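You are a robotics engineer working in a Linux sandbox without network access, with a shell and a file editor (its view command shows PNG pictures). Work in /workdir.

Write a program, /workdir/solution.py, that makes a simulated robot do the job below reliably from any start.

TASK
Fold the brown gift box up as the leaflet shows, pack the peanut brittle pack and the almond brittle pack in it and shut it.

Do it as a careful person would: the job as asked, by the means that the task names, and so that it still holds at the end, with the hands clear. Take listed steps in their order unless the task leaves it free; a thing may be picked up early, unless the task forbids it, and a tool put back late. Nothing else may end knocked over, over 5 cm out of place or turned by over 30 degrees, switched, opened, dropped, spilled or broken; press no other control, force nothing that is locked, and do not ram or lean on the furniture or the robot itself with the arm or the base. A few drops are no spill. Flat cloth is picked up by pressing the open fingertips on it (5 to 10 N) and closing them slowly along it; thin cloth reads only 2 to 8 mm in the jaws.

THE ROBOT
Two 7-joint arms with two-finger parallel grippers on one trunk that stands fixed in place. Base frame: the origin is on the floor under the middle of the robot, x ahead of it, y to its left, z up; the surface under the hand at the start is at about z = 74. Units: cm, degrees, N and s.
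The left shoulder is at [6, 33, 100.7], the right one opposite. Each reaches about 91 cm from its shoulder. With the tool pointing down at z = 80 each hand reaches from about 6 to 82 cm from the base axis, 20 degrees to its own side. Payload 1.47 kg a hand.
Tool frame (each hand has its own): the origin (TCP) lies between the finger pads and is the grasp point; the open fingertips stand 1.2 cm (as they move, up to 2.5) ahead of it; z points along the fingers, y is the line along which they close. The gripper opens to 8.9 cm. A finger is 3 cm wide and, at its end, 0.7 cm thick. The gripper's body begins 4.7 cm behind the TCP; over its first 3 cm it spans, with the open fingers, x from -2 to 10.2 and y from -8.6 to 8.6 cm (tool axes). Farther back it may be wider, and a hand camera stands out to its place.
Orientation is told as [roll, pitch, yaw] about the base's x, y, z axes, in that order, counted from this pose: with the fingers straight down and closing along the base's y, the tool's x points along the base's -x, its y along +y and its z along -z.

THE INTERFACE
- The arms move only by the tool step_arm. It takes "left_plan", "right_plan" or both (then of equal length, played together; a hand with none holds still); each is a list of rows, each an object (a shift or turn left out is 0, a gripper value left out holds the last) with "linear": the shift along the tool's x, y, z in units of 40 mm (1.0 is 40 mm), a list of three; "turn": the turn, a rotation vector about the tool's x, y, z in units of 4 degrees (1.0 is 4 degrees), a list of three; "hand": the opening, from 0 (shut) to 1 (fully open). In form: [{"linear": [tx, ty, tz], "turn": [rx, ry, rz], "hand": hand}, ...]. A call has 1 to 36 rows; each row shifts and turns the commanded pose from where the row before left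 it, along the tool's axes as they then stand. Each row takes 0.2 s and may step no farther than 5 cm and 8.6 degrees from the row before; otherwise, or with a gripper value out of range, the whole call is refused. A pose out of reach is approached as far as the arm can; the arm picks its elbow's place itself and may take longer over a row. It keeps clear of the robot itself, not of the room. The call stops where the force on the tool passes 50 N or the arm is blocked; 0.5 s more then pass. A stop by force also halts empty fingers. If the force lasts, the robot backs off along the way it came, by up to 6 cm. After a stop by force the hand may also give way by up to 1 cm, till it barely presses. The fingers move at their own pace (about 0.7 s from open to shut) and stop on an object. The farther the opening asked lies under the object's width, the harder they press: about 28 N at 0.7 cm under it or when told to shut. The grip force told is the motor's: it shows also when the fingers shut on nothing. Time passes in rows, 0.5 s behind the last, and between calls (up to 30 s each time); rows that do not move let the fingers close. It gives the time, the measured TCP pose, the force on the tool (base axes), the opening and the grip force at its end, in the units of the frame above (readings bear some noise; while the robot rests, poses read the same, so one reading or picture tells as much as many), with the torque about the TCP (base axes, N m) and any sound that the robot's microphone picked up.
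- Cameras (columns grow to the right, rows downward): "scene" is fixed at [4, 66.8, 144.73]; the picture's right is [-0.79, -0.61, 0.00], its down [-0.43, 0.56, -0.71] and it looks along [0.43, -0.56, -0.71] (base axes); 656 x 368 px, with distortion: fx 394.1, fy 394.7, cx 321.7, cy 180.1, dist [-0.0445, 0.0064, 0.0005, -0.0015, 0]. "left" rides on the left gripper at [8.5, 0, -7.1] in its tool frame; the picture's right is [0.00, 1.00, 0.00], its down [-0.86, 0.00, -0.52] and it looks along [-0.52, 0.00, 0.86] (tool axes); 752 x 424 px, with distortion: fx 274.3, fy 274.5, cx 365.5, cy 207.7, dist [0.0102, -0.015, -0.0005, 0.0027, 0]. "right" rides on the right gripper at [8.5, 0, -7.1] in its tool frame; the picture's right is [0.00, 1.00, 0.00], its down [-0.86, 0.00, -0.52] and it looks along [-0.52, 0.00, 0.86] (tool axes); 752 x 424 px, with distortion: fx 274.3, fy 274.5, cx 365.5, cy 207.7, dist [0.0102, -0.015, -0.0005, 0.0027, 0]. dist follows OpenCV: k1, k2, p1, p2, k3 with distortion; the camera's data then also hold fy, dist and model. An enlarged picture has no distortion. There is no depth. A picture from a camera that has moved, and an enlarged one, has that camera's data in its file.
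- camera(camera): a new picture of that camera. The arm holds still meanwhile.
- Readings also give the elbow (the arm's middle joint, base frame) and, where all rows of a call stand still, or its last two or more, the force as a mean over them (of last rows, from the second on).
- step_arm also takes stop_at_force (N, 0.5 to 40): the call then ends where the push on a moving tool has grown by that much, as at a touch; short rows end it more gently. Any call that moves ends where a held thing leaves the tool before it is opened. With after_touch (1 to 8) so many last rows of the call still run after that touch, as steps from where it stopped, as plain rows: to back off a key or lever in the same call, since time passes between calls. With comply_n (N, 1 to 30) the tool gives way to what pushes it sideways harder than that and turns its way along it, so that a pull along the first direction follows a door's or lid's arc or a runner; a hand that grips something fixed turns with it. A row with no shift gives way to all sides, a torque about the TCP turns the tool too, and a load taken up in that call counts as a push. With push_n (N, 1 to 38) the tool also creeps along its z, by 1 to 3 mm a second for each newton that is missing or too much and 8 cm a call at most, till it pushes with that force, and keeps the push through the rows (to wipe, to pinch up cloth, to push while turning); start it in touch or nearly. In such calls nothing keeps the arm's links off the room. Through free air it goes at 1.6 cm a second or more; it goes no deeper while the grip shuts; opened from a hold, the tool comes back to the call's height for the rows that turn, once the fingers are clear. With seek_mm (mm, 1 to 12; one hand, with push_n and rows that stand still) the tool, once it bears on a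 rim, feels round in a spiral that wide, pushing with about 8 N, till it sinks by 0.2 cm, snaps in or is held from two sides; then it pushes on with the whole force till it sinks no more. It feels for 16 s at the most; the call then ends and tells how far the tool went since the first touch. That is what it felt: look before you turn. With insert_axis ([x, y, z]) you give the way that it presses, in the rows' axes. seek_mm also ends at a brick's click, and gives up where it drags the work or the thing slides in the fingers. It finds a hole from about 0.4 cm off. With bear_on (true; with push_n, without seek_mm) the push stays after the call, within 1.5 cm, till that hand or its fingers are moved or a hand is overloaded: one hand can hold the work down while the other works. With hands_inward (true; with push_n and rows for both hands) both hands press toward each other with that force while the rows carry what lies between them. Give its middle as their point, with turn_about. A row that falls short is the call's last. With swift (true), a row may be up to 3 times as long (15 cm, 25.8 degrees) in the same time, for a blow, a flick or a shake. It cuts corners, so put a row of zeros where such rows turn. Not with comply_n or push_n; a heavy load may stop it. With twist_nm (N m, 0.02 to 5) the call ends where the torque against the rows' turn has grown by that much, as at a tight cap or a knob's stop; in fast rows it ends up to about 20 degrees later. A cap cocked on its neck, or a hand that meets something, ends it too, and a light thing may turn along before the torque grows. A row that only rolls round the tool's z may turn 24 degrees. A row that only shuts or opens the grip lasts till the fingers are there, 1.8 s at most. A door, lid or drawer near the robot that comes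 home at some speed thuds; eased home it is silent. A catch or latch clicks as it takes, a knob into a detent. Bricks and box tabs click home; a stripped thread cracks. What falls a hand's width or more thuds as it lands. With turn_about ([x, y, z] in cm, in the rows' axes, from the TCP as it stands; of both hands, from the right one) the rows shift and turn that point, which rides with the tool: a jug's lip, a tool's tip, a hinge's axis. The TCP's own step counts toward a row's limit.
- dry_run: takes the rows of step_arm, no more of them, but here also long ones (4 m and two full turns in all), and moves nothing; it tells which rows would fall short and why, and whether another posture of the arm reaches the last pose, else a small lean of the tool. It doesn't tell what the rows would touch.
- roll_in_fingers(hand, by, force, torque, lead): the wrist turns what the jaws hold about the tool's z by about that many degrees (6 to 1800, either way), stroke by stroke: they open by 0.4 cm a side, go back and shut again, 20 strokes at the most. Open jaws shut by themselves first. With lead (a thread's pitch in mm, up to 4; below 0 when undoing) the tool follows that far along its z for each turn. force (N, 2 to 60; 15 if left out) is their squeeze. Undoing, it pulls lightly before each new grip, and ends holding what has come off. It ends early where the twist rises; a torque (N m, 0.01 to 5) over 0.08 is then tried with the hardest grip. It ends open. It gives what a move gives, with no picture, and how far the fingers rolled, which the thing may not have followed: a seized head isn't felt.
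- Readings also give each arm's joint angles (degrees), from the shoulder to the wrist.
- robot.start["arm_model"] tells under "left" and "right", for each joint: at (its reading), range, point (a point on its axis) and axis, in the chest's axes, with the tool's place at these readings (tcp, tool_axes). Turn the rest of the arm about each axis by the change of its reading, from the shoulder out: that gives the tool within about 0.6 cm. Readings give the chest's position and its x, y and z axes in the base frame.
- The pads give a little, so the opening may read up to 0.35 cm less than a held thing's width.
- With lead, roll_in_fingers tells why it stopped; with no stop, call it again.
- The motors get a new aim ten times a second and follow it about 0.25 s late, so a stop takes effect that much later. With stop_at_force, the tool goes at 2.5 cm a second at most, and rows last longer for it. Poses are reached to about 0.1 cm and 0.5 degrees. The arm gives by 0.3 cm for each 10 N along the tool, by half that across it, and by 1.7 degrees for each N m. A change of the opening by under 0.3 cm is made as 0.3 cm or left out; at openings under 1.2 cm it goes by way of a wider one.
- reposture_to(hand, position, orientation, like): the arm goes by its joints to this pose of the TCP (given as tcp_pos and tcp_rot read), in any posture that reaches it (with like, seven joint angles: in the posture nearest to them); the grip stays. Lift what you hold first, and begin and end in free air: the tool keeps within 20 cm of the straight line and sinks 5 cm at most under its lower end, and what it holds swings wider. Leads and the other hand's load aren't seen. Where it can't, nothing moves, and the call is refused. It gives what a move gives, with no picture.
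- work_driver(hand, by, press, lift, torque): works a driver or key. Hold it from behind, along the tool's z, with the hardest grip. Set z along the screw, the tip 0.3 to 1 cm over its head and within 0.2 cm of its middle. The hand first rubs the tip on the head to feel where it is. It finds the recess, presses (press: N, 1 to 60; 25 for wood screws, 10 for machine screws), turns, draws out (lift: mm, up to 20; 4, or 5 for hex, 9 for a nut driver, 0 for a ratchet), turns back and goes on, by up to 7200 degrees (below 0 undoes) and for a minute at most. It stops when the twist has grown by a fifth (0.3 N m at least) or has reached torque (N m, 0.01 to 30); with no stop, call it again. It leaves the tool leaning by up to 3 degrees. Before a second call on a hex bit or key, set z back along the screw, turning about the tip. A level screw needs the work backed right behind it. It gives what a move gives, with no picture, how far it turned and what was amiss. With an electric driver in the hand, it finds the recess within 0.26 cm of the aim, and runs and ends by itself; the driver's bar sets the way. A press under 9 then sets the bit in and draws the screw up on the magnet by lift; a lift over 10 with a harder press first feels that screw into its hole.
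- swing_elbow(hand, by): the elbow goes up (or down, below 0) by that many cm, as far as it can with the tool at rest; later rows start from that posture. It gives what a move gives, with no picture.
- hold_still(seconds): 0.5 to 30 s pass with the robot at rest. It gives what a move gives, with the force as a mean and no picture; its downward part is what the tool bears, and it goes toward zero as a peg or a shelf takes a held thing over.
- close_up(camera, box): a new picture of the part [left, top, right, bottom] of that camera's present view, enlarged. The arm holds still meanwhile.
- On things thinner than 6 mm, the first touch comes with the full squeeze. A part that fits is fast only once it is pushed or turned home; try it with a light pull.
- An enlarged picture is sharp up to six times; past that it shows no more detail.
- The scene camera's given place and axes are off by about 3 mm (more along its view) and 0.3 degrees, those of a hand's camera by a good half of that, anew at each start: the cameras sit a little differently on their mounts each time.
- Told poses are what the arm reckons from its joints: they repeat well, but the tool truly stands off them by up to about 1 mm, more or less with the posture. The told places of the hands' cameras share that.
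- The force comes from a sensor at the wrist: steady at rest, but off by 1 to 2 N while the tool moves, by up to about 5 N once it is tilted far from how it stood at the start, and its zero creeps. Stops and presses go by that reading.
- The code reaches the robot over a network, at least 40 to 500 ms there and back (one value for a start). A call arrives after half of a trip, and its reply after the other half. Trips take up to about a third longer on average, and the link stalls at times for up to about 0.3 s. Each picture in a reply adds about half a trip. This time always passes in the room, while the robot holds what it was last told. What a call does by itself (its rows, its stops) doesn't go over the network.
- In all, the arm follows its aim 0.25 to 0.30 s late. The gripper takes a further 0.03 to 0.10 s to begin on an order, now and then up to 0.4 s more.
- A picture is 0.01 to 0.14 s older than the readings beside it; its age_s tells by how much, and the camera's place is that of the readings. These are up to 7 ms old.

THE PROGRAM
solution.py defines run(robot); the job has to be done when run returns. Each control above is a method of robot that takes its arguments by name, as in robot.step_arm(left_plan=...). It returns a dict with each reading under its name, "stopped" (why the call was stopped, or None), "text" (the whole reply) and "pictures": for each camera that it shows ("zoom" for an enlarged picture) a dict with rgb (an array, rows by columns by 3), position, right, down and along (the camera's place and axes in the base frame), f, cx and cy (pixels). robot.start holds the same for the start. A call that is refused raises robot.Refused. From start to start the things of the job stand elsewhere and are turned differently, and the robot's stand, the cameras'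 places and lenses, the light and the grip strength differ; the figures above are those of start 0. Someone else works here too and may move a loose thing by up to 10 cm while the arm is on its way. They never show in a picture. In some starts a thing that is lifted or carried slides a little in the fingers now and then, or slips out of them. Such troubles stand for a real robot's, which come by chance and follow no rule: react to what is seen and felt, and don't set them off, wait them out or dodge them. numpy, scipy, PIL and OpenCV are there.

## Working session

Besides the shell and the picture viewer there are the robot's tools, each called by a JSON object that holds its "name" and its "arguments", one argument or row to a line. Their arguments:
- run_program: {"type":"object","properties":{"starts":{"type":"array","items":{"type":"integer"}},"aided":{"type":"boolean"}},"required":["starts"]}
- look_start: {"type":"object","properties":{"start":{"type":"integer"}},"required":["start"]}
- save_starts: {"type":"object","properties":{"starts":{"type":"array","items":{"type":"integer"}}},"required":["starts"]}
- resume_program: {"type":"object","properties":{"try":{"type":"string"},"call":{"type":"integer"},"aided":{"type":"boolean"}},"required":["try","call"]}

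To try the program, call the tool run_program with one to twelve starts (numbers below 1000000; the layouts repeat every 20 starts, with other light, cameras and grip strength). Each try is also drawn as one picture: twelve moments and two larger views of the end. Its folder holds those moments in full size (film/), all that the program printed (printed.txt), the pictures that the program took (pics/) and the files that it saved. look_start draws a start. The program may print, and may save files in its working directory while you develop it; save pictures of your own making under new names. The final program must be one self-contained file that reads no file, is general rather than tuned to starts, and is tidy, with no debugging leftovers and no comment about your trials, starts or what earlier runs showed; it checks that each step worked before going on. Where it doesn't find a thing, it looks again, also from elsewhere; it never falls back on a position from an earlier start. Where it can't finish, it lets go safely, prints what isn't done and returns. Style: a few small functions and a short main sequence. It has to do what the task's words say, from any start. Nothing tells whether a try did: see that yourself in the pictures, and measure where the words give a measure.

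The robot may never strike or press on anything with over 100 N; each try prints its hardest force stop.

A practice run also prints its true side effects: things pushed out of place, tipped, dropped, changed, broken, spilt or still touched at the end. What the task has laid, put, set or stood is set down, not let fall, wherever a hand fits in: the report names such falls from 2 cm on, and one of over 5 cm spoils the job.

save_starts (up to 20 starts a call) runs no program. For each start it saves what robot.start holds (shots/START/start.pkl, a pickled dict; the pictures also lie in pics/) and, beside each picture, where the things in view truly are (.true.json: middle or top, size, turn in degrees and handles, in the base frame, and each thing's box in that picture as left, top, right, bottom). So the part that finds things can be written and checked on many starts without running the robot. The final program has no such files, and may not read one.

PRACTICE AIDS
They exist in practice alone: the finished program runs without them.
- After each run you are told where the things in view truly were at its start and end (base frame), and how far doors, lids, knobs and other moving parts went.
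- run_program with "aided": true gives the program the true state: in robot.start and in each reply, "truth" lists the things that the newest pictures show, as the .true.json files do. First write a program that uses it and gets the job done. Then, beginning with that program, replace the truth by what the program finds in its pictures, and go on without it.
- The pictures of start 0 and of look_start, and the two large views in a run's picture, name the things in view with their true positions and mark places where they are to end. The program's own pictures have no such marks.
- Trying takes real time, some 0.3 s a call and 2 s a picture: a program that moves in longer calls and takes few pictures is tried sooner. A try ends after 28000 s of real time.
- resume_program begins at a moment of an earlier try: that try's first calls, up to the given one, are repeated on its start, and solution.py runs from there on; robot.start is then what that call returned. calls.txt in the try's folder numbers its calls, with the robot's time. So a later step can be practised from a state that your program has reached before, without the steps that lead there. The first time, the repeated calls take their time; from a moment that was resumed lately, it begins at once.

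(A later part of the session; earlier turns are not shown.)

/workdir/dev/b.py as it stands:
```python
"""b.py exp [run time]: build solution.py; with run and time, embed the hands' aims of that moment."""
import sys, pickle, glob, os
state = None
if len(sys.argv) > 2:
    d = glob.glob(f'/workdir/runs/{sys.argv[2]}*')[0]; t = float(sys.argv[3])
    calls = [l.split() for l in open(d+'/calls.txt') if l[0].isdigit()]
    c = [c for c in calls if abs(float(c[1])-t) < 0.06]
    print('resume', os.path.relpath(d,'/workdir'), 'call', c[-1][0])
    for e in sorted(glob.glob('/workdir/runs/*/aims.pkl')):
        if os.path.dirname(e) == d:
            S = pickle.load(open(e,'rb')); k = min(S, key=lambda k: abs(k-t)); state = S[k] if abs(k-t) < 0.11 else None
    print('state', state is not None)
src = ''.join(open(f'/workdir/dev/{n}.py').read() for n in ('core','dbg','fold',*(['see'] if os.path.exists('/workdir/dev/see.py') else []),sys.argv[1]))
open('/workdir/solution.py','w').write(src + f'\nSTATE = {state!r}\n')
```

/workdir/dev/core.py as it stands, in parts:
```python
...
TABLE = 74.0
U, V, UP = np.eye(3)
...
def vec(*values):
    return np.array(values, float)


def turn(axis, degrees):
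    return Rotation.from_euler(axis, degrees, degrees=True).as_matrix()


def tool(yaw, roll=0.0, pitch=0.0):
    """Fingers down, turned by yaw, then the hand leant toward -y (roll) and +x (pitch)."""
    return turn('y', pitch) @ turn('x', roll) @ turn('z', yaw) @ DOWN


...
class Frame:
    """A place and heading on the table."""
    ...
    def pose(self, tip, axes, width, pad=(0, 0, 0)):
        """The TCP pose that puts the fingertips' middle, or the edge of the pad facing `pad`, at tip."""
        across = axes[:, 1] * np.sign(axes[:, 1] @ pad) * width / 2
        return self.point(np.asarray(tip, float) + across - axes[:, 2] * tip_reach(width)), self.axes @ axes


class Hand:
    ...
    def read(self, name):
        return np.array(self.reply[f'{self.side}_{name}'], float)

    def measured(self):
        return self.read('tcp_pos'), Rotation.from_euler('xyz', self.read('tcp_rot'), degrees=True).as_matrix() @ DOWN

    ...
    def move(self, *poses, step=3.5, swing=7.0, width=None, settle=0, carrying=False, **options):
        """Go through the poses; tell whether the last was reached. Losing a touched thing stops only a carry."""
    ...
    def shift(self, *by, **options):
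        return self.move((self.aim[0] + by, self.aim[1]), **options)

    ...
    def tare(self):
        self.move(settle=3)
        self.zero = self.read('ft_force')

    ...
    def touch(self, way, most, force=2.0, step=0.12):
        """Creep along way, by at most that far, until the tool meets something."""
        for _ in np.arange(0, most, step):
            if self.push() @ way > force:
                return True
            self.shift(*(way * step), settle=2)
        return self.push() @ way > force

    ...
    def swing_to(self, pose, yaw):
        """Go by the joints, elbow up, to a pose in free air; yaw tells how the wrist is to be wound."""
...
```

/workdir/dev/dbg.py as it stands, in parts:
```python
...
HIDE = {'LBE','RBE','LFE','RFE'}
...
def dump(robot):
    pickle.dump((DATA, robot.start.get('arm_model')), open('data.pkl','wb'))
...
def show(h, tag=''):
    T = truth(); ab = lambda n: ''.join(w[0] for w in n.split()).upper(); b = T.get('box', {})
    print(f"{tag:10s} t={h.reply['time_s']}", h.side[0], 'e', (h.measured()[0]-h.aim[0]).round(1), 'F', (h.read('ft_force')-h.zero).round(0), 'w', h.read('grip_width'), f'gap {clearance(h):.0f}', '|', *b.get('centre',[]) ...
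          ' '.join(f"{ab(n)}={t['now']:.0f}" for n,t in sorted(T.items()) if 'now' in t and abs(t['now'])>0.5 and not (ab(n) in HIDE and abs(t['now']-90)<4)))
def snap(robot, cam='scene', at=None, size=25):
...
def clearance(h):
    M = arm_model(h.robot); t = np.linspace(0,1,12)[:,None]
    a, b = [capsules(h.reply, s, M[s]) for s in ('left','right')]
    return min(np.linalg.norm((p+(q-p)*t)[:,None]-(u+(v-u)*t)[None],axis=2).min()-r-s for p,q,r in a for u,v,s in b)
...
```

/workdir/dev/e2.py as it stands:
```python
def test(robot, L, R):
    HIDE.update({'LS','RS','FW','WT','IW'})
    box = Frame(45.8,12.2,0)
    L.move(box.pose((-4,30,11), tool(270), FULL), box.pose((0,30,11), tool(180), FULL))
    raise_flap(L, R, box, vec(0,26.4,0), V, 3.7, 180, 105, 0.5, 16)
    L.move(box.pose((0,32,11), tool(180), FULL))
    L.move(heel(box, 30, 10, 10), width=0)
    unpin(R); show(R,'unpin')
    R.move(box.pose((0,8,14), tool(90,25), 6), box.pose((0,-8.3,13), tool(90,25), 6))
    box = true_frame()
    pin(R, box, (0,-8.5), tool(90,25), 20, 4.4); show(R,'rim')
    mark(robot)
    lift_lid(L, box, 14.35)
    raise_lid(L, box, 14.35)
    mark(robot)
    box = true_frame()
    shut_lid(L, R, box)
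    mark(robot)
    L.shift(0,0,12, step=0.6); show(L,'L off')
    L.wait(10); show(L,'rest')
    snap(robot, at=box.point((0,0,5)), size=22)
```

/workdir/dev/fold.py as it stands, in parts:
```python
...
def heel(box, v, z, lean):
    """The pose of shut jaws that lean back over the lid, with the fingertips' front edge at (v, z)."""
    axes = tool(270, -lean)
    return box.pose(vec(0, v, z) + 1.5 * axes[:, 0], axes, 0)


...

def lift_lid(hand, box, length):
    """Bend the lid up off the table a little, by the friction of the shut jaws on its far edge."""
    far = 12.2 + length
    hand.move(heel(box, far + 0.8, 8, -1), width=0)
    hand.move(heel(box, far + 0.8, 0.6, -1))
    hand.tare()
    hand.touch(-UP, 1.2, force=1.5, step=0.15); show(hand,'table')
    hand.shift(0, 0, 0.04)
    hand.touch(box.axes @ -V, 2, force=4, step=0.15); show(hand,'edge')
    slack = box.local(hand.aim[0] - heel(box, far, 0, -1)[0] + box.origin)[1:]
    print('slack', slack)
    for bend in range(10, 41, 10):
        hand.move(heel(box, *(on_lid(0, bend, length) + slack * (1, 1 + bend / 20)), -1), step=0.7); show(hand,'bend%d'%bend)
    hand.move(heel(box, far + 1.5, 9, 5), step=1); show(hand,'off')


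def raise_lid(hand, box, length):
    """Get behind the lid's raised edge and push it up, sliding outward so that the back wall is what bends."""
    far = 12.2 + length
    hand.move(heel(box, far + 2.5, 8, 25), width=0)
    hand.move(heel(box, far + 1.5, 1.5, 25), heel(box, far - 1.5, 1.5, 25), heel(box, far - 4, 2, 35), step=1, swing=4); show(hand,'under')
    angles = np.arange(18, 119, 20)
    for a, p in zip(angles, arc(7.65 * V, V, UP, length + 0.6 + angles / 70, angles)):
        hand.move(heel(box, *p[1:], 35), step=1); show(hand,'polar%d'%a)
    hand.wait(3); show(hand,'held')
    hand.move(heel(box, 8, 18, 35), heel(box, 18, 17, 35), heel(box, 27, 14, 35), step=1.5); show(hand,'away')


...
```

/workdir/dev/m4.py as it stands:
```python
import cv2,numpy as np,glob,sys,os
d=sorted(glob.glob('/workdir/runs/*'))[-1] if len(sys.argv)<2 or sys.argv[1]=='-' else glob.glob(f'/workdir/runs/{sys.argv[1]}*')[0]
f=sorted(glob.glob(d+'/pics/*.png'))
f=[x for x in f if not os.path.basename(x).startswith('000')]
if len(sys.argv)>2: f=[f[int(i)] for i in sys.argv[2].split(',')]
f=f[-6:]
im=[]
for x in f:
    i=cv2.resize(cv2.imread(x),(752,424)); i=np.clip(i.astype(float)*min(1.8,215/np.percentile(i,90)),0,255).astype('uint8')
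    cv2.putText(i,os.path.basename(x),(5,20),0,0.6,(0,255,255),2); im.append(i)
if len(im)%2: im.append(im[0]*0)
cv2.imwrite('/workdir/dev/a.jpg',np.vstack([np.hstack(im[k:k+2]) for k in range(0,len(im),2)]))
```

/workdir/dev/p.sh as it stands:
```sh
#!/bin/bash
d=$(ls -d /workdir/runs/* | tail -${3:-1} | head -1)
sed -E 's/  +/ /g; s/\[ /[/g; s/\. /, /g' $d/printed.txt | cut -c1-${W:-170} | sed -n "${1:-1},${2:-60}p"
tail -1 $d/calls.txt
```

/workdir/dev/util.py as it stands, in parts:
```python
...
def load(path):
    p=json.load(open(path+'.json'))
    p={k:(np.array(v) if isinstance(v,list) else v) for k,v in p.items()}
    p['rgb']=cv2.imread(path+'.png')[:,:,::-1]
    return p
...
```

{"name": "resume_program", "arguments": {
  "try": "runs/049_start4",
  "call": 250,
  "aided": true
}}

```text
start 4: the program ran to its end; ended at 562 s after 100 calls; force stops 0; side effects: none; picture: runs/060_start4/film.png
truly, at the start (base frame, cm): brown gift box middle [48.0, 19.1, 74.1], turned 3.0 degrees; peanut brittle pack middle [43.7, -24.6, 75.7], turned 22.0 degrees; brown gift box inside top [48.0, 19.2, 74.3], turned 3.0 degrees; almond brittle pack middle [52.4, -21.2, 75.7], turned 22.0 degrees; brittle board middle [48.1, -22.9, 74.4], turned 22.0 degrees; brown gift box left side middle [37.1, 18.5, 74.1], turned to 0.0 degrees (shut 90.0, open 0.0); brown gift box front wall middle [48.5, 9.2, 74.1], turned to -0.0 degrees (shut 90.0, open 0.0); brown gift box left front ear middle [37.6, 8.4, 74.1], turned to -0.0 degrees (shut 90.0, open 0.0); brown gift box wall top middle [48.6, 6.6, 74.1], turned to -0.0 degrees (shut 90.0, open 0.0); brown gift box back wall middle [47.5, 29.0, 74.1], turned to -0.0 degrees (shut 90.0,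 open 0.0); brown gift box left back ear middle [36.6, 28.4, 74.1], turned to 0.0 degrees (shut 90.0, open 0.0); brown gift box inner wall middle [48.8, 4.0, 74.1], turned to 0.0 degrees (shut 90.0, open 0.0); brown gift box right side middle [58.9, 19.6, 74.1], turned to 0.0 degrees (shut 90.0, open 0.0); brown gift box right front ear middle [59.4, 9.5, 74.1], turned to -0.0 degrees (shut 90.0, open 0.0); brown gift box right back ear middle [58.4, 29.5, 74.1], turned to 0.0 degrees (shut 90.0, open 0.0); brown gift box lid middle [47.0, 38.4, 74.1], turned to 0.0 degrees (shut 90.0, open 0.0)
truly, at the end (base frame, cm): brown gift box middle [45.7, 12.2, 74.2], turned 0.0 degrees; peanut brittle pack middle [43.7, -24.6, 75.7], turned 22.0 degrees; brown gift box inside top [45.7, 12.4, 74.3], turned 0.0 degrees; brown gift box wall top middle [45.6, 4.9, 78.6], turned to 91.9 degrees (shut 90.0, open 0.0); brown gift box front wall middle [45.6, 4.6, 76.4], turned to 89.4 degrees (shut 90.0, open 0.0); brown gift box inner wall middle [45.6, 5.3, 76.4], turned to 87.2 degrees (shut 90.0, open 0.0); brown gift box right front ear middle [51.5, 4.9, 76.4], turned to 89.6 degrees (shut 90.0, open 0.0); brown gift box right side middle [54.3, 12.2, 76.4], turned to 89.5 degrees (shut 90.0, open 0.0); brown gift box left side middle [37.0, 12.3, 76.4], turned to 89.5 degrees (shut 90.0, open 0.0); brown gift box left back ear middle [39.6, 19.6, 76.4], turned to 89.5 degrees (shut 90.0, open 0.0); brown gift box right back ear middle [51.8, 19.6, 76.4], turned to 89.5 degrees (shut 90.0, open 0.0); brown gift box back wall middle [45.7, 22.2, 74.2], turned to -0.0 degrees (shut 90.0, open 0.0); brown gift box lid middle [45.8, 31.6, 74.2], turned to 0.0 degrees (shut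 90.0, open 0.0); brown gift box left lid wing middle [37.9, 31.9, 75.8], turned to 100.4 degrees (shut 90.0, open 0.0); brown gift box right lid wing middle [53.7, 31.8, 75.8], turned to 99.8 degrees (shut 90.0, open 0.0); brittle board middle [48.1, -22.9, 74.4], turned 22.0 degrees
truly, parts that move: brown gift box left side turns from 90 (shut) to 0 (open) degrees: 0 at the start, 0 to 89.6 on the way, 89.5 at the end; brown gift box front wall turns from 90 (shut) to 0 (open) degrees: -0 at the start, -0 to 90.3 on the way, 89.4 at the end; brown gift box left front ear turns from 90 (shut) to 0 (open) degrees: -0 at the start, -0 to -0 on the way, -0 at the end; brown gift box wall top turns from 90 (shut) to 0 (open) degrees: -0 at the start, -0 to 92 on the way, 91.9 at the end; brown gift box back wall turns from 90 (shut) to 0 (open) degrees: -0 at the start, -0.2 to -0 on the way, -0 at the end; brown gift box left back ear turns from 90 (shut) to 0 (open) degrees: 0 at the start, 0 to 89.5 on the way, 89.5 at the end; brown gift box inner wall turns from 90 (shut) to 0 (open) degrees: 0 at the start, 0 to 87.2 on the way, 87.2 at the end; brown gift box right side turns from 90 (shut) to 0 (open) degrees: 0 at the start, 0 to 89.6 on the way, 89.5 at the end
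 RLW=100
polar98    t=503.9 l e [-0.   0.1  0. ] F [-0.  0. -1.] w 0.0 gap 16 | 45.7 12.3 74.2 0.0  LLW=100 LF=17 RLW=100
polar118   t=505.7 l e [-0.   0.1  0.1] F [-0.  0. -1.] w 0.0 gap 10 | 45.7 12.3 74.2 0.0  LLW=100 LF=17 RLW=100
held       t=509.3 l e [-0.1  0.1  0.1] F [-0.  0. -2.] w 0.0 gap 10 | 45.7 12.3 74.2 0.0  LLW=100 LF=17 RLW=100
away       t=513.9 l e [0.  0.1 0. ] F [-0. -0. -1.] w 0.0 gap 37 | 45.7 12.3 74.2 0.0  LLW=100 LF=17 RLW=100
MARK  513.9
low        t=517.5 l e [-0.   0.1  0.1] F [-1.  0. -1.] w 0.0 gap 24 | 45.7 12.3 74.2 0.0  LLW=100 LF=17 RLW=100
(88, 28, 3.8, 25) t=521.5 l e [0.  0.1 0.1] F [-0.  0. -2.] w 0.0 gap 15 | 45.7 12.3 74.2 0.0  LLW=100 LF=17 RLW=100
(91, 58, 4.6, 20) t=523.4 l e [0.  0.1 0. ] F [-0.  0. -2.] w 0.0 gap 13 | 45.7 12.3 74.2 0.0  LLW=100 LF=17 RLW=100
(91, 69, 5, 15) t=524.4 l e [0.  0.1 0.1] F [-0. -0. -1.] w 0.0 gap 11 | 45.7 12.3 74.2 0.0  LLW=100 LF=17 RLW=100
   !! 527.2 right stopped in row 3 (right hand): the held thing left the tool; the comma []
stand      t=529.6 r e [ 0. -0.  0.] F [ 1.  0. -1.] w 5.99 gap 8 | 45.7 12.4 74.1 0.0  LLW=100 LF=17 RLW=100
in         t=531.9 r e [-0.  -0.1 -0.1] F [ 0. -0.  0.] w 5.99 gap 7 | 45.7 12.4 74.1 0.0  LLW=100 LF=17 RLW=100
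in         t=532.9 r e [-0.  -0.   0.1] F [0. 0. 0.] w 5.99 gap 7 | 45.7 12.4 74.1 0.0  LLW=100 LF=17 RLW=100
in         t=533.9 r e [ 0.  -0.   0.1] F [0. 0. 0.] w 5.99 gap 6 | 45.7 12.4 74.1 0.0  LLW=100 LF=17 RLW=100
in         t=535.1 r e [0. 0. 0.] F [-0.  0.  0.] w 5.99 gap 5 | 45.7 12.4 74.1 0.0  LLW=100 LF=17 RLW=100
hold       t=541.2 r e [0.2 0.2 0.5] F [-0.  0.  7.] w 6.05 gap 6 | 45.7 12.4 74.2 0.0  LLW=100 LF=17 RLW=100
(91, 75, 5.1, 10) t=542.2 l e [ 0.  -0.   0.1] F [-0.  0. -1.] w 0.0 gap 4 | 45.7 12.4 74.2 0.0  LLW=100 LF=17 RLW=100
(91, 80, 5.2, 6) t=543.2 l e [ 0. -0.  0.] F [-0.  0. -1.] w 0.0 gap 3 | 45.7 12.4 74.2 0.0  LLW=100 LF=17 RLW=100
back       t=544.8 r e [ 0. -0.  0.] F [-0.  1.  0.] w 5.99 gap 4 | 45.7 12.2 74.2 0.0  LLW=100 LF=17 RLW=100
(91, 86, 5.3, 3) t=546.4 l e [-0.1 -0.   0. ] F [-0.  0. -1.] w 0.0 gap 3 | 45.7 12.2 74.2 0.0  LLW=100 LF=17 RLW=100
(91, 92, 5.3, 0) t=547.2 l e [-0.  -0.1  0.1] F [ 0. -0. -1.] w 0.0 gap 2 | 45.7 12.2 74.2 0.0  LLW=100 LF=17 RLW=100
MARK  547.2
L off      t=551.8 l e [-0.1 -0.1  0.1] F [ 0. -0. -1.] w 0.0 gap 5 | 45.7 12.2 74.2 0.0  LLW=100 LF=17 RLW=100
rest       t=562.3 l e [-0.1 -0.1  0. ] F [-0. -0. -1.] w 0.0 gap 5 | 45.7 12.2 74.2 0.0  LLW=100 LF=17 RLW=100
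```

```bash
cd /workdir; dev/p.sh 8 32 | sed -E 's/LLW=100 //; s/RLW=100//'; python3 dev/m4.py
```

```text
under t=432.9 l e [0.1 0.1 0.2] F [0, 5, 2.] w 4.51 gap 5 | 45.8 12.1 74.2 -1.0 LF=68 
held t=435.5 l e [0, 0, 0.1] F [-0, 3, 2.] w 4.48 gap 4 | 45.8 12.1 74.2 -1.0 LF=103 
back t=437.9 l e [-0.1 -0.1 -0, ] F [-0, -0, -1.] w 4.4 gap 9 | 45.8 12.1 74.2 -1.0 LF=53 
 !! 444.7 right stopped in row 9 (right hand): the held thing left the tool; the comma []
unpin t=448.8 r e [-0.1 0, 0, ] F [-0, 1, -0.] w 5.99 gap 18 | 45.7 12.3 74.2 0.0 LF=53 
rim t=459.5 r e [0.4 0.4 1.2] F [-1, 0, 18.] w 6.21 gap 34 | 45.7 12.3 74.2 0.0 LF=53 
MARK 459.5
table t=466.4 l e [-0, 0.1 0.1] F [-1, -0, 2.] w 0.0 gap 27 | 45.7 12.3 74.2 0.0 L=-1 LF=1 
edge t=483.7 l e [0, 0.1 0.1] F [-1, 2, 2.] w 0.0 gap 25 | 45.7 12.3 74.2 0.0 LF=2 
slack [-1.3 0.19]
bend10 t=485.1 l e [-0.1 -0, -0, ] F [-0, -0, -1.] w 0.0 gap 25 | 45.7 12.3 74.2 0.0 LF=17 
bend20 t=486.5 l e [-0, -0, 0.] F [-0, 0, -1.] w 0.0 gap 25 | 45.7 12.3 74.2 0.0 LF=17 
bend30 t=487.9 l e [0, -0.1 -0.1] F [-0, -0, -2.] w 0.0 gap 24 | 45.7 12.3 74.2 0.0 LF=17 
bend40 t=489.3 l e [0, 0, 0.] F [-0, -0, -2.] w 0.0 gap 23 | 45.7 12.3 74.2 0.0 LF=17 
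off t=491.3 l e [0, 0, -0.] F [-0, -0, -1.] w 0.0 gap 30 | 45.7 12.3 74.2 0.0 LF=17 
under t=495.6 l e [-0, -0, 0.] F [-0, -0, -2.] w 0.0 gap 31 | 45.7 12.3 74.2 0.0 LF=17 
polar18 t=496.8 l e [-0, 0, 0.] F [-0, 0, -2.] w 0.0 gap 31 | 45.7 12.3 74.2 0.0 LF=17 
polar38 t=498.6 l e [-0.1 -0.1 0, ] F [-0, -0, -2.] w 0.0 gap 29 | 45.7 12.3 74.2 0.0 LF=17 
polar58 t=500.4 l e [-0, 0, 0.] F [-0, -0, -2.] w 0.0 gap 26 | 45.7 12.3 74.2 0.0 LF=17 
polar78 t=502.2 l e [-0, 0, 0.1] F [-0, 0, -1.] w 0.0 gap 21 | 45.7 12.3 74.2 0.0 LF=17 
polar98 t=503.9 l e [-0, 0.1 0, ] F [-0, 0, -1.] w 0.0 gap 16 | 45.7 12.3 74.2 0.0 LF=17 
polar118 t=505.7 l e [-0, 0.1 0.1] F [-0, 0, -1.] w 0.0 gap 10 | 45.7 12.3 74.2 0.0 LF=17 
held t=509.3 l e [-0.1 0.1 0.1] F [-0, 0, -2.] w 0.0 gap 10 | 45.7 12.3 74.2 0.0 LF=17 
away t=513.9 l e [0, 0.1 0, ] F [-0, -0, -1.] w 0.0 gap 37 | 45.7 12.3 74.2 0.0 LF=17 
MARK 513.9
350 562.4 s close_up
```

```bash
cd /workdir; python3 - <<'E'
s=open('dev/fold.py').read()
s=s.replace("""    hand.move(heel(box, far + 0.8, 8, -1), width=0)
    hand.move(heel(box, far + 0.8, 0.6, -1))
    hand.tare()
    hand.touch(-UP, 1.2, force=1.5, step=0.15); show(hand,'table')
    hand.shift(0, 0, 0.04)
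    hand.touch(box.axes @ -V, 2, force=4, step=0.15); show(hand,'edge')
""","""    hand.move(heel(box, far + 4, 8, -1), width=0)
    hand.move(heel(box, far + 4, 0.5, -1))
    hand.tare()
    hand.touch(-UP, 1.2, force=1.5, step=0.15); show(hand,'table')
    hand.shift(*(box.axes @ vec(0, -3.6, 0.04)), step=0.7, settle=2); show(hand,'near')
    hand.touch(box.axes @ -V, 2, force=5.5, step=0.15); show(hand,'edge')
""")
s=s.replace("hand.move(heel(box, far + 1.5, 9, 5), step=1)","hand.move(heel(box, far + 4, 10, 5), step=1)")
s=s.replace("""    hand.move(heel(box, far + 2.5, 8, 25), width=0)
    hand.move(heel(box, far + 1.5, 1.5, 25),""","""    hand.move(heel(box, far + 4, 8, 25), width=0)
    hand.move(heel(box, far + 3, 1.5, 25),""")
open('dev/fold.py','w').write(s)
s=open('dev/e2.py').read()
i=s.index("    L.move(box.pose((-4"); j=s.index("    lift_lid(")
s=s[:i]+"    HIDE.update({'LLW','RLW'}); box = Frame(45.7,12.3,0)\n"+s[j:]
open('dev/e2.py','w').write(s)
s=open('dev/dbg.py').read()
s=s.replace("abs(t['now']-90)<4","abs(t['now']-(100 if 'wing' in n else 90))<4")
s=s.replace("""    print(f"{tag:10s} t={h.reply['time_s']}", h.side[0], 'e', (h.measured()[0]-h.aim[0]).round(1), 'F', (h.read('ft_force')-h.zero).round(0), 'w', h.read('grip_width'), f'gap {clearance(h):.0f}', '|',""","""    print(f"{tag} t={h.reply['time_s']}", h.side[0], 'F', *(h.read('ft_force')-h.zero).round(0).astype(int), 'w', h.read('grip_width').round(1), f'g{clearance(h):.0f}', '|',""")
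open('dev/dbg.py','w').write(s)
E
python3 dev/b.py e2 060 459.5
```

```text
resume runs/060_start4 call 286
state True
```

{"name": "resume_program", "arguments": {
  "try": "runs/060_start4",
  "call": 286,
  "aided": true
}}

```text
start 4: the program ran to its end; ended at 553 s after 55 calls; force stops 0; side effects: none; picture: runs/061_start4/film.png
truly, at the start (base frame, cm): brown gift box middle [48.0, 19.1, 74.1], turned 3.0 degrees; peanut brittle pack middle [43.7, -24.6, 75.7], turned 22.0 degrees; brown gift box inside top [48.0, 19.2, 74.3], turned 3.0 degrees; almond brittle pack middle [52.4, -21.2, 75.7], turned 22.0 degrees; brittle board middle [48.1, -22.9, 74.4], turned 22.0 degrees; brown gift box left side middle [37.1, 18.5, 74.1], turned to 0.0 degrees (shut 90.0, open 0.0); brown gift box front wall middle [48.5, 9.2, 74.1], turned to -0.0 degrees (shut 90.0, open 0.0); brown gift box left front ear middle [37.6, 8.4, 74.1], turned to -0.0 degrees (shut 90.0, open 0.0); brown gift box wall top middle [48.6, 6.6, 74.1], turned to -0.0 degrees (shut 90.0, open 0.0); brown gift box back wall middle [47.5, 29.0, 74.1], turned to -0.0 degrees (shut 90.0, open 0.0); brown gift box left back ear middle [36.6, 28.4, 74.1], turned to 0.0 degrees (shut 90.0, open 0.0); brown gift box inner wall middle [48.8, 4.0, 74.1], turned to 0.0 degrees (shut 90.0, open 0.0); brown gift box right side middle [58.9, 19.6, 74.1], turned to 0.0 degrees (shut 90.0, open 0.0); brown gift box right front ear middle [59.4, 9.5, 74.1], turned to -0.0 degrees (shut 90.0, open 0.0); brown gift box right back ear middle [58.4, 29.5, 74.1], turned to 0.0 degrees (shut 90.0, open 0.0); brown gift box lid middle [47.0, 38.4, 74.1], turned to 0.0 degrees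 (shut 90.0, open 0.0)
truly, at the end (base frame, cm): brown gift box middle [45.8, 12.0, 74.1], turned 0.0 degrees; peanut brittle pack middle [43.7, -24.6, 75.7], turned 22.0 degrees; brown gift box wall top middle [45.8, 4.7, 78.6], turned to 92.0 degrees (shut 90.0, open 0.0); brown gift box front wall middle [45.8, 4.3, 76.4], turned to 89.4 degrees (shut 90.0, open 0.0); brown gift box inner wall middle [45.8, 5.1, 76.4], turned to 87.1 degrees (shut 90.0, open 0.0); brown gift box lid flap middle [45.8, 5.5, 76.6], turned to 86.0 degrees (shut 90.0, open 0.0); brown gift box lid middle [45.8, 12.7, 78.5], turned to 93.5 degrees (shut 90.0, open 0.0); brown gift box left lid wing middle [37.9, 12.5, 76.9], turned to 100.3 degrees (shut 90.0, open 0.0); brown gift box right lid wing middle [53.7, 12.4, 76.9], turned to 99.7 degrees (shut 90.0, open 0.0); brown gift box left side middle [37.2, 12.1, 76.4], turned to 89.5 degrees (shut 90.0, open 0.0); brown gift box right side middle [54.5, 12.0, 76.4], turned to 89.5 degrees (shut 90.0, open 0.0); brown gift box back wall middle [45.9, 19.8, 76.4], turned to 87.3 degrees (shut 90.0, open 0.0); brown gift box left back ear middle [39.7, 19.4, 76.4], turned to 89.4 degrees (shut 90.0, open 0.0); brown gift box right back ear middle [52.0, 19.3, 76.4], turned to 89.4 degrees (shut 90.0, open 0.0); brittle board middle [48.1, -22.9, 74.4], turned 22.0 degrees
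truly, parts that move: brown gift box left side turns from 90 (shut) to 0 (open) degrees: 0 at the start, 0 to 89.5 on the way, 89.5 at the end; brown gift box front wall turns from 90 (shut) to 0 (open) degrees: -0 at the start, -0 to 90.1 on the way, 89.4 at the end; brown gift box left front ear turns from 90 (shut) to 0 (open) degrees: -0 at the start, -0 to -0 on the way, -0 at the end; brown gift box wall top turns from 90 (shut) to 0 (open) degrees: -0 at the start, -0 to 92 on the way, 92 at the end; brown gift box back wall turns from 90 (shut) to 0 (open) degrees: -0 at the start, -0.3 to 90.6 on the way, 87.3 at the end; brown gift box left back ear turns from 90 (shut) to 0 (open) degrees: 0 at the start, 0 to 90.1 on the way, 89.4 at the end; brown gift box inner wall turns from 90 (shut) to 0 (open) degrees: 0 at the start, 0 to 87.1 on the way, 87.1 at the end; brown gift box right side turns from 90 (shut) to 0 (open) degrees: 0 at the start, 0 to 89.5 on the way, 89.5 at the end
 45.7 12.3 74.2 0.0  LF=92
slack [-0.2  -0.06]
bend10 t=475.9 l F 0 6 0 w 0.0 g26 | 45.7 12.3 74.2 0.0  BW=3 L=6 LF=83
bend20 t=477.3 l F -1 8 2 w 0.0 g26 | 45.7 12.3 74.1 0.0  BW=7 L=11 LF=74
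bend30 t=478.6 l F -1 8 3 w 0.0 g25 | 45.7 12.3 74.1 0.0  BW=6 L=23 LF=64
bend40 t=480.0 l F 0 5 2 w 0.0 g24 | 45.7 12.3 74.1 0.0  BW=3 L=37 LF=56
off t=482.2 l F 0 0 0 w 0.0 g33 | 45.7 12.3 74.2 0.0  L=10 LF=53
under t=487.0 l F 0 1 0 w 0.0 g31 | 45.7 12.3 74.2 0.0  BW=3 L=20 LF=53
polar18 t=488.2 l F 0 0 -1 w 0.0 g31 | 45.7 12.3 74.4 0.0 2 BW=6 L=22 LF=53
polar38 t=490.0 l F 0 1 -1 w 0.0 g29 | 45.8 12.3 74.6 0.0 3 BW=12 L=32 LF=53
polar58 t=491.8 l F 0 1 -1 w 0.0 g26 | 45.8 12.3 74.8 0.0 5 BW=25 L=37 LF=53
polar78 t=493.6 l F 0 1 -1 w 0.0 g21 | 45.8 12.3 74.7 0.0 4 BW=48 L=37 LF=53
polar98 t=495.3 l F 0 1 0 w 0.0 g16 | 45.8 12.3 74.5 0.0 3 BW=70 L=36 LF=53
polar118 t=497.1 l F 0 1 0 w 0.0 g10 | 45.8 12.3 74.4 0.0 2 BW=91 L=37 LF=53
held t=500.7 l F 0 1 0 w 0.0 g10 | 45.8 12.3 74.4 0.0 2 BW=90 L=37 LF=53
away t=505.3 l F 0 0 0 w 0.0 g37 | 45.8 12.3 74.2 0.0  BW=44 L=18 LF=53
MARK  505.3
low t=508.9 l F 0 0 0 w 0.0 g24 | 45.8 12.3 74.2 0.0  BW=44 L=18 LF=53
(88, 28, 3.8, 25) t=512.8 l F 0 1 0 w 0.0 g15 | 45.8 12.3 74.3 0.0 1 BW=90 L=23 LF=53
(91, 58, 4.6, 20) t=514.8 l F 0 3 1 w 0.0 g13 | 45.8 12.3 74.2 0.0  BW=91 L=56 LF=53
(91, 69, 5, 15) t=515.8 l F 0 2 2 w 0.0 g12 | 45.8 12.3 74.2 0.0  BW=91 L=67 LF=53
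   !! 518.6 right stopped in row 3 (right hand): the held thing left the tool; the comma []
stand t=521.0 r F 1 0 0 w 6.0 g8 | 45.8 12.3 74.1 0.0  BW=90 L=66 LF=53
in t=523.4 r F 0 0 0 w 6.0 g7 | 45.8 12.3 74.1 0.0  BW=90 L=66 LF=53
in t=524.4 r F 0 -2 -1 w 6.0 g7 | 45.8 12.3 74.1 0.0  BW=90 L=65 LF=65
in t=525.4 r F 1 -2 -1 w 6.0 g6 | 45.8 12.3 74.1 0.0  BW=90 L=65 LF=82
in t=526.5 r F 1 -3 -1 w 6.0 g5 | 45.8 12.3 74.1 0.0  BW=90 L=65 LF=99
hold t=532.6 r F -1 1 7 w 6.0 g6 | 45.8 12.3 74.1 0.0  BW=90 L=67 LF=99
(91, 75, 5.1, 10) t=533.6 l F -2 4 4 w 0.0 g4 | 45.8 12.3 74.1 0.0  BW=91 L=72 LF=102
(91, 80, 5.2, 6) t=534.6 l F 0 4 5 w 0.0 g3 | 45.8 12.3 74.1 0.0  BW=91 L=77 LF=102
back t=536.3 r F 0 0 0 w 6.0 g4 | 45.8 12.2 74.1 0.0  BW=90 L=77 LF=97
(91, 86, 5.3, 3) t=537.2 l F 0 1 2 w 0.0 g3 | 45.8 12.0 74.1 0.0  BW=89 L=85 LF=93
(91, 92, 5.3, 0) t=538.0 l F -1 1 4 w 0.0 g2 | 45.8 12.0 74.1 0.0  BW=89 L=92 LF=88
MARK  538.0
L off t=542.6 l F 0 0 0 w 0.0 g5 | 45.8 12.0 74.1 0.0  BW=87 L=94 LF=86
rest t=553.1 l F 0 0 0 w 0.0 g5 | 45.8 12.0 74.1 0.0  BW=87 L=94 LF=86
```

```bash
cd /workdir; dev/p.sh 1 9; python3 dev/m4.py
```

```text
table t=467.6 l F 0 0 2 w 0.0 g30 | 45.7 12.3 74.2 0.0 LF=53
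near t=469.8 l F 1 2 1 w 0.0 g27 | 45.7 12.3 74.2 0.0 LF=86
edge t=474.5 l F -1 7 1 w 0.0 g26 | 45.7 12.3 74.2 0.0 LF=92
slack [-0.2 -0.06]
bend10 t=475.9 l F 0 6 0 w 0.0 g26 | 45.7 12.3 74.2 0.0 BW=3 L=6 LF=83
bend20 t=477.3 l F -1 8 2 w 0.0 g26 | 45.7 12.3 74.1 0.0 BW=7 L=11 LF=74
bend30 t=478.6 l F -1 8 3 w 0.0 g25 | 45.7 12.3 74.1 0.0 BW=6 L=23 LF=64
bend40 t=480.0 l F 0 5 2 w 0.0 g24 | 45.7 12.3 74.1 0.0 BW=3 L=37 LF=56
off t=482.2 l F 0 0 0 w 0.0 g33 | 45.7 12.3 74.2 0.0 L=10 LF=53
341 553.2 s close_up
```

View /workdir/dev/a.jpg

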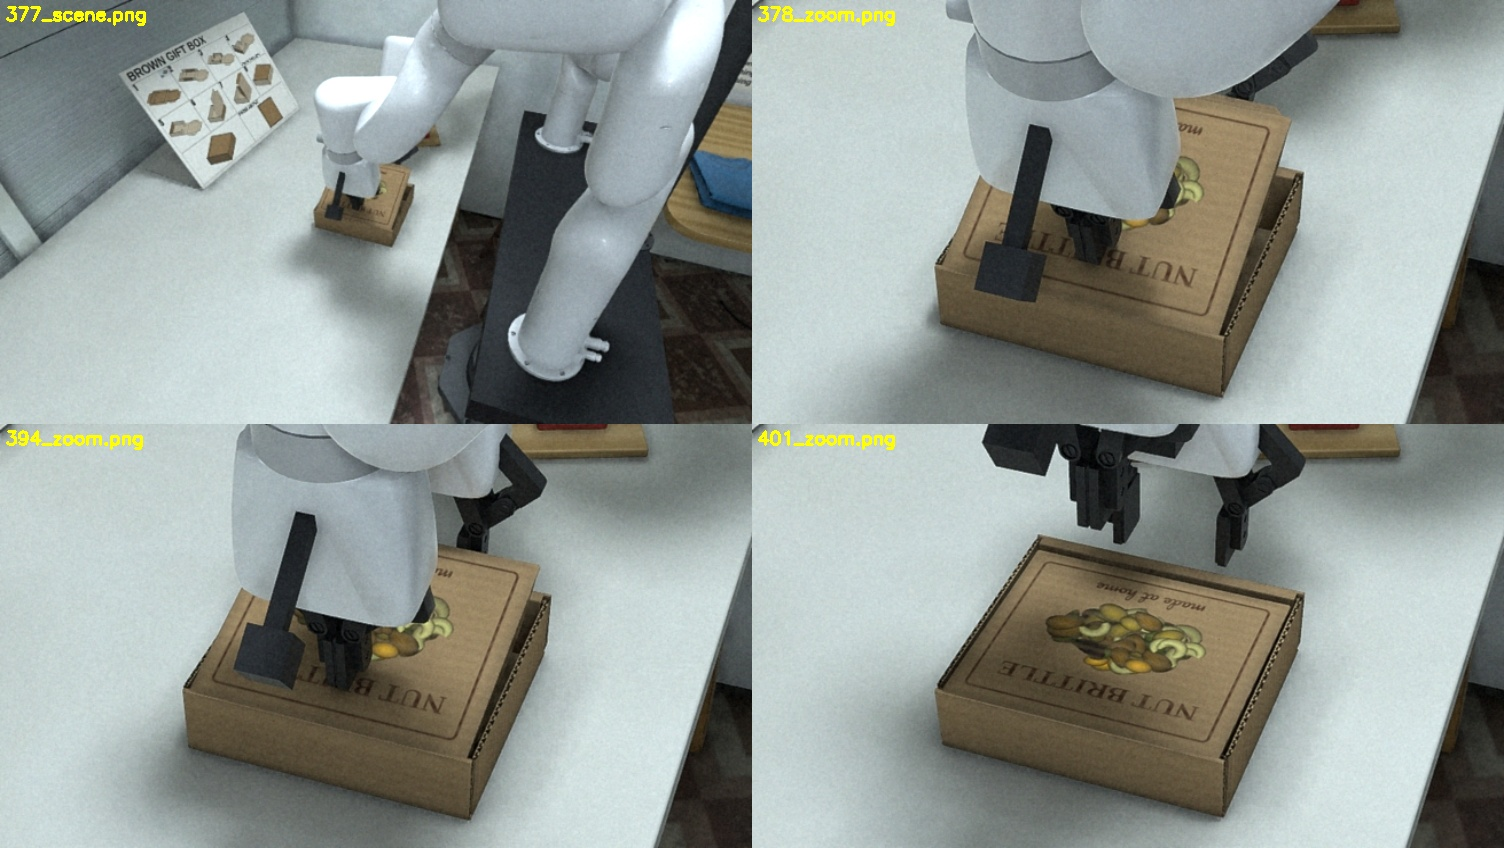

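```bash
cd /workdir; cp dev/fold.py dev/fold_061.py; cat > dev/e3.py <<'E'
def view_pose(x, y, height, yaw):
    """The pose from which the hand's camera looks straight down on (x, y)."""
    axes = turn('z', yaw) @ tool(0, 0, 31)
    return vec(x, y, TABLE + height) - axes @ vec(8.5, 0, -7.1), axes
def test(robot, L, R):
    out = {}
    R.swing_to(view_pose(46, -25, 36, 180), -180)
    L.swing_to(view_pose(50, 15, 42, 180), 180)
    r = robot.camera(camera='right'); out['R'] = r['pictures']['right']; out['tR'] = r['truth']
    r = robot.camera(camera='left'); out['L'] = r['pictures']['left']; out['tL'] = r['truth']
    L.swing_to(view_pose(46, 15, 42, 0), 0)
    r = robot.camera(camera='left'); out['L0'] = r['pictures']['left']; out['tL0'] = r['truth']
    print(L.read('joint angles'), R.read('joint angles'), list(out['L']))
    pickle.dump(out, open('views.pkl','wb'))
E
python3 dev/b.py e3; python3 - <<'E'
import json,glob,numpy as np
for s in range(20):
    T={}
    for f in glob.glob(f'/workdir/shots/{s}/pics/*.true.json'):
        for t in json.load(open(f))['things']: T[t['name']]=t
    b=T['brown gift box']; k=T.get('brittle board',{})
    print(s, b['centre'][:2], b['yaw'], 'board', k.get('centre'), k.get('yaw'), [n for n in T if 'gift' not in n and 'brittle' not in n])
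E
```

```text
0 [40.0, 13.7] 7.0 board [49.3, -26.8, 74.4] 146.0 []
1 [39.9, 10.0] -9.0 board [41.3, -21.5, 74.4] 180.0 []
2 [47.8, 15.3] -89.0 board None None []
3 [39.5, 5.2] -113.0 board [43.3, -31.0, 74.4] -55.0 []
4 [48.0, 19.1] 3.0 board [48.1, -22.9, 74.4] 22.0 []
5 [41.3, 13.8] 9.0 board [46.8, -21.2, 74.4] 135.0 []
6 [46.4, 14.7] -54.0 board [45.6, -22.2, 74.4] -139.0 []
7 [47.9, 19.4] -59.0 board None None []
8 [49.3, 11.6] -121.0 board [42.0, -16.8, 74.4] 79.0 []
9 [47.5, 14.1] -82.0 board [45.6, -17.7, 74.4] -135.0 []
10 [46.4, 16.8] -144.0 board [46.7, -30.8, 74.4] -92.0 []
11 [45.4, 7.2] 50.0 board [45.5, -26.4, 74.4] 138.0 []
12 [51.1, 19.7] -54.0 board [47.3, -18.3, 74.4] -115.0 []
13 [36.4, 10.3] -61.0 board [40.7, -18.9, 74.4] 89.0 []
14 [54.9, 0.3] -46.0 board [48.3, -28.8, 74.4] 141.0 []
15 [45.5, 18.9] -56.0 board [51.9, -14.1, 74.4] -156.0 []
16 [55.2, 2.7] 24.0 board [47.6, -27.6, 74.4] -123.0 []
17 [50.4, 13.6] 10.0 board [43.2, -22.3, 74.4] -105.0 []
18 [55.3, 14.3] -9.0 board [47.4, -20.8, 74.4] -177.0 []
19 [41.8, 10.1] -113.0 board [47.6, -21.9, 74.4] 41.0 []
```

{"name": "run_program", "arguments": {
  "starts": [0,1,2,3,5,6,7,8,9,10,11,12],
  "aided": true
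}}

```text
start 0: the program ran to its end; ended at 18 s after 9 calls; force stops 0; side effects: none; picture: runs/062_start0/film.png
truly, at the start (base frame, cm): brown gift box middle [40.0, 13.7, 74.1], turned 7.0 degrees; peanut brittle pack middle [53.2, -29.4, 75.7], turned 146.0 degrees; brown gift box inside top [39.9, 13.8, 74.3], turned 7.0 degrees; almond brittle pack middle [45.4, -24.2, 75.7], turned 146.0 degrees; brown gift box right side middle [50.8, 15.1, 74.1], turned to 0.0 degrees (shut 90.0, open 0.0); brittle board middle [49.3, -26.8, 74.4], turned 146.0 degrees; brown gift box front wall middle [41.2, 3.8, 74.1], turned to -0.0 degrees (shut 90.0, open 0.0); brown gift box right front ear middle [52.1, 5.0, 74.1], turned to -0.0 degrees (shut 90.0, open 0.0); brown gift box wall top middle [41.6, 1.3, 74.1], turned to -0.0 degrees (shut 90.0, open 0.0); brown gift box inner wall middle [41.9, -1.3, 74.1], turned to 0.0 degrees (shut 90.0, open 0.0); brown gift box back wall middle [38.7, 23.5, 74.1], turned to -0.0 degrees (shut 90.0, open 0.0); brown gift box right back ear middle [49.5, 24.8, 74.1], turned to 0.0 degrees (shut 90.0, open 0.0); brown gift box left side middle [29.1, 12.3, 74.1], turned to 0.0 degrees (shut 90.0, open 0.0); brown gift box left front ear middle [30.5, 2.2, 74.1], turned to -0.0 degrees (shut 90.0, open 0.0); brown gift box left back ear middle [27.9, 22.1, 74.1], turned to 0.0 degrees (shut 90.0, open 0.0); brown gift box lid middle [37.5, 32.8, 74.1], turned to 0.0 degrees (shut 90.0, open 0.0)
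truly, at the end (base frame, cm): brown gift box middle [40.0, 13.7, 74.1], turned 7.0 degrees; peanut brittle pack middle [53.2, -29.4, 75.7], turned 146.0 degrees; brown gift box inside top [39.9, 13.8, 74.3], turned 7.0 degrees; almond brittle pack middle [45.4, -24.2, 75.7], turned 146.0 degrees; brittle board middle [49.3, -26.8, 74.4], turned 146.0 degrees; brown gift box right side middle [50.8, 15.1, 74.1], turned to 0.0 degrees (shut 90.0, open 0.0); brown gift box right back ear middle [49.5, 24.8, 74.1], turned to 0.0 degrees (shut 90.0, open 0.0); brown gift box right front ear middle [52.1, 5.0, 74.1], turned to -0.0 degrees (shut 90.0, open 0.0); brown gift box back wall middle [38.7, 23.5, 74.1], turned to -0.0 degrees (shut 90.0, open 0.0); brown gift box front wall middle [41.2, 3.8, 74.1], turned to -0.0 degrees (shut 90.0, open 0.0); brown gift box inner wall middle [41.9, -1.3, 74.1], turned to 0.0 degrees (shut 90.0, open 0.0); brown gift box wall top middle [41.6, 1.3, 74.1], turned to -0.0 degrees (shut 90.0, open 0.0); brown gift box right lid wing middle [47.3, 34.4, 74.1], turned to 0.0 degrees (shut 90.0, open 0.0); brown gift box left side middle [29.1, 12.3, 74.1], turned to 0.0 degrees (shut 90.0, open 0.0); brown gift box lid middle [37.5, 32.8, 74.1], turned to 0.0 degrees (shut 90.0, open 0.0); brown gift box left back ear middle [27.9, 22.1, 74.1], turned to 0.0 degrees (shut 90.0, open 0.0)
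truly, parts that move: brown gift box right side turns from 90 (shut) to 0 (open) degrees: 0 at the start, 0 to 0 on the way, 0 at the end; brown gift box front wall turns from 90 (shut) to 0 (open) degrees: -0 at the start, -0 to -0 on the way, -0 at the end; brown gift box right front ear turns from 90 (shut) to 0 (open) degrees: -0 at the start, -0 to -0 on the way, -0 at the end; brown gift box wall top turns from 90 (shut) to 0 (open) degrees: -0 at the start, -0 to -0 on the way, -0 at the end; brown gift box inner wall turns from 90 (shut) to 0 (open) degrees: 0 at the start, 0 to 0 on the way, 0 at the end; brown gift box back wall turns from 90 (shut) to 0 (open) degrees: -0 at the start, -0 to -0 on the way, -0 at the end; brown gift box right back ear turns from 90 (shut) to 0 (open) degrees: 0 at the start, 0 to 0 on the way, 0 at the end; brown gift box left side turns from 90 (shut) to 0 (open) degrees: 0 at the start, 0 to 0 on the way, 0 at the end
[   8.    27.4   13.8   66.1    5.3  116.1 -156.9] [ 15.8 -41.8  -0.4 159.3 -15.3  33.3  25.8] ['position', 'right', 'down', 'along', 'f', 'cx', 'cy', 'fy', 'dist', 'model', 'age_s', 'rgb']

start 1: the program ran to its end; ended at 17 s after 9 calls; force stops 0; side effects: none; picture: runs/062_start1/film.png
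truly, at the start (base frame, cm): brown gift box middle [39.9, 10.0, 74.1], turned -9.0 degrees; peanut brittle pack middle [46.0, -21.5, 75.7], turned 180.0 degrees; brown gift box inside top [39.9, 10.1, 74.3], turned -9.0 degrees; almond brittle pack middle [36.6, -21.4, 75.7], turned 180.0 degrees; brown gift box front wall middle [38.3, 0.2, 74.1], turned to -0.0 degrees (shut 90.0, open 0.0); brown gift box left side middle [29.1, 11.8, 74.1], turned to 0.0 degrees (shut 90.0, open 0.0); brown gift box wall top middle [37.9, -2.4, 74.1], turned to -0.0 degrees (shut 90.0, open 0.0); brown gift box back wall middle [41.5, 19.8, 74.1], turned to -0.0 degrees (shut 90.0, open 0.0); brown gift box right side middle [50.7, 8.2, 74.1], turned to 0.0 degrees (shut 90.0, open 0.0); brown gift box left front ear middle [27.5, 1.7, 74.1], turned to -0.0 degrees (shut 90.0, open 0.0); brown gift box inner wall middle [37.5, -4.9, 74.1], turned to 0.0 degrees (shut 90.0, open 0.0); brittle board middle [41.3, -21.5, 74.4], turned 180.0 degrees; brown gift box right front ear middle [49.0, -1.8, 74.1], turned to -0.0 degrees (shut 90.0, open 0.0); brown gift box left back ear middle [30.8, 21.5, 74.1], turned to 0.0 degrees (shut 90.0, open 0.0); brown gift box right back ear middle [52.3, 17.9, 74.1], turned to 0.0 degrees (shut 90.0, open 0.0); brown gift box lid middle [43.1, 29.0, 74.1], turned to 0.0 degrees (shut 90.0, open 0.0)
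truly, at the end (base frame, cm): brown gift box middle [39.9, 10.0, 74.1], turned -9.0 degrees; peanut brittle pack middle [46.0, -21.5, 75.7], turned 180.0 degrees; brown gift box inside top [39.9, 10.1, 74.3], turned -9.0 degrees; almond brittle pack middle [36.6, -21.4, 75.7], turned 180.0 degrees; brittle board middle [41.3, -21.5, 74.4], turned 180.0 degrees; brown gift box right back ear middle [52.3, 17.9, 74.1], turned to 0.0 degrees (shut 90.0, open 0.0); brown gift box right side middle [50.7, 8.2, 74.1], turned to 0.0 degrees (shut 90.0, open 0.0); brown gift box back wall middle [41.5, 19.8, 74.1], turned to -0.0 degrees (shut 90.0, open 0.0); brown gift box inner wall middle [37.5, -4.9, 74.1], turned to 0.0 degrees (shut 90.0, open 0.0); brown gift box right lid wing middle [52.9, 27.7, 74.1], turned to 0.0 degrees (shut 90.0, open 0.0); brown gift box wall top middle [37.9, -2.4, 74.1], turned to -0.0 degrees (shut 90.0, open 0.0); brown gift box lid middle [43.1, 29.0, 74.1], turned to 0.0 degrees (shut 90.0, open 0.0); brown gift box right front ear middle [49.0, -1.8, 74.1], turned to -0.0 degrees (shut 90.0, open 0.0); brown gift box front wall middle [38.3, 0.2, 74.1], turned to -0.0 degrees (shut 90.0, open 0.0); brown gift box left back ear middle [30.8, 21.5, 74.1], turned to 0.0 degrees (shut 90.0, open 0.0); brown gift box left side middle [29.1, 11.8, 74.1], turned to 0.0 degrees (shut 90.0, open 0.0)
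truly, parts that move: brown gift box front wall turns from 90 (shut) to 0 (open) degrees: -0 at the start, -0 to -0 on the way, -0 at the end; brown gift box left side turns from 90 (shut) to 0 (open) degrees: 0 at the start, 0 to 0 on the way, 0 at the end; brown gift box wall top turns from 90 (shut) to 0 (open) degrees: -0 at the start, -0 to -0 on the way, -0 at the end; brown gift box back wall turns from 90 (shut) to 0 (open) degrees: -0 at the start, -0 to -0 on the way, -0 at the end; brown gift box right side turns from 90 (shut) to 0 (open) degrees: 0 at the start, 0 to 0 on the way, 0 at the end; brown gift box left front ear turns from 90 (shut) to 0 (open) degrees: -0 at the start, -0 to -0 on the way, -0 at the end; brown gift box inner wall turns from 90 (shut) to 0 (open) degrees: 0 at the start, 0 to 0 on the way, 0 at the end; brown gift box right front ear turns from 90 (shut) to 0 (open) degrees: -0 at the start, -0 to -0 on the way, -0 at the end
[   7.7   27.3   13.9   66.6    5.4  115.8 -157.2] [ 16.9 -41.6  -1.8 159.  -16.4  33.5  26.6] ['position', 'right', 'down', 'along', 'f', 'cx', 'cy', 'fy', 'dist', 'model', 'age_s', 'rgb']

start 2: the program ran to its end; ended at 19 s after 9 calls; force stops 0; side effects: none; picture: runs/062_start2/film.png
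truly, at the start (base frame, cm): brown gift box middle [47.8, 15.3, 74.1], turned -89.0 degrees; peanut brittle pack middle [45.5, -17.6, 75.7], turned 26.0 degrees; brown gift box inside top [48.0, 15.3, 74.3], turned -89.0 degrees; almond brittle pack middle [53.9, -13.4, 75.7], turned 26.0 degrees; brown gift box left side middle [47.6, 26.2, 74.1], turned to 0.0 degrees (shut 90.0, open 0.0); brown gift box left back ear middle [57.5, 26.4, 74.1], turned to 0.0 degrees (shut 90.0, open 0.0); brown gift box back wall middle [57.8, 15.5, 74.1], turned to -0.0 degrees (shut 90.0, open 0.0); brown gift box left front ear middle [37.5, 26.0, 74.1], turned to -0.0 degrees (shut 90.0, open 0.0); brown gift box front wall middle [37.9, 15.1, 74.1], turned to -0.0 degrees (shut 90.0, open 0.0); brown gift box wall top middle [35.3, 15.1, 74.1], turned to -0.0 degrees (shut 90.0, open 0.0); brown gift box right side middle [48.0, 4.4, 74.1], turned to 0.0 degrees (shut 90.0, open 0.0); brown gift box inner wall middle [32.8, 15.0, 74.1], turned to 0.0 degrees (shut 90.0, open 0.0); brown gift box right back ear middle [57.9, 4.6, 74.1], turned to 0.0 degrees (shut 90.0, open 0.0); brown gift box left lid wing middle [67.3, 25.6, 74.1], turned to 0.0 degrees (shut 90.0, open 0.0); brown gift box lid middle [67.2, 15.6, 74.1], turned to 0.0 degrees (shut 90.0, open 0.0); brown gift box right front ear middle [37.9, 4.2, 74.1], turned to -0.0 degrees (shut 90.0, open 0.0)
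truly, at the end (base frame, cm): brown gift box middle [47.8, 15.3, 74.1], turned -89.0 degrees; peanut brittle pack middle [45.5, -17.6, 75.7], turned 26.0 degrees; brown gift box inside top [48.0, 15.3, 74.3], turned -89.0 degrees; almond brittle pack middle [53.9, -13.4, 75.7], turned 26.0 degrees; brittle board middle [49.7, -15.5, 74.4], turned 26.0 degrees; brown gift box back wall middle [57.8, 15.5, 74.1], turned to -0.0 degrees (shut 90.0, open 0.0); brown gift box right side middle [48.0, 4.4, 74.1], turned to 0.0 degrees (shut 90.0, open 0.0); brown gift box left side middle [47.6, 26.2, 74.1], turned to 0.0 degrees (shut 90.0, open 0.0); brown gift box front wall middle [37.9, 15.1, 74.1], turned to -0.0 degrees (shut 90.0, open 0.0); brown gift box right back ear middle [57.9, 4.6, 74.1], turned to 0.0 degrees (shut 90.0, open 0.0); brown gift box left back ear middle [57.5, 26.4, 74.1], turned to 0.0 degrees (shut 90.0, open 0.0); brown gift box wall top middle [35.3, 15.1, 74.1], turned to -0.0 degrees (shut 90.0, open 0.0); brown gift box right front ear middle [37.9, 4.2, 74.1], turned to -0.0 degrees (shut 90.0, open 0.0); brown gift box left front ear middle [37.5, 26.0, 74.1], turned to -0.0 degrees (shut 90.0, open 0.0); brown gift box inner wall middle [32.8, 15.0, 74.1], turned to 0.0 degrees (shut 90.0, open 0.0); brown gift box lid middle [67.2, 15.6, 74.1], turned to 0.0 degrees (shut 90.0, open 0.0)
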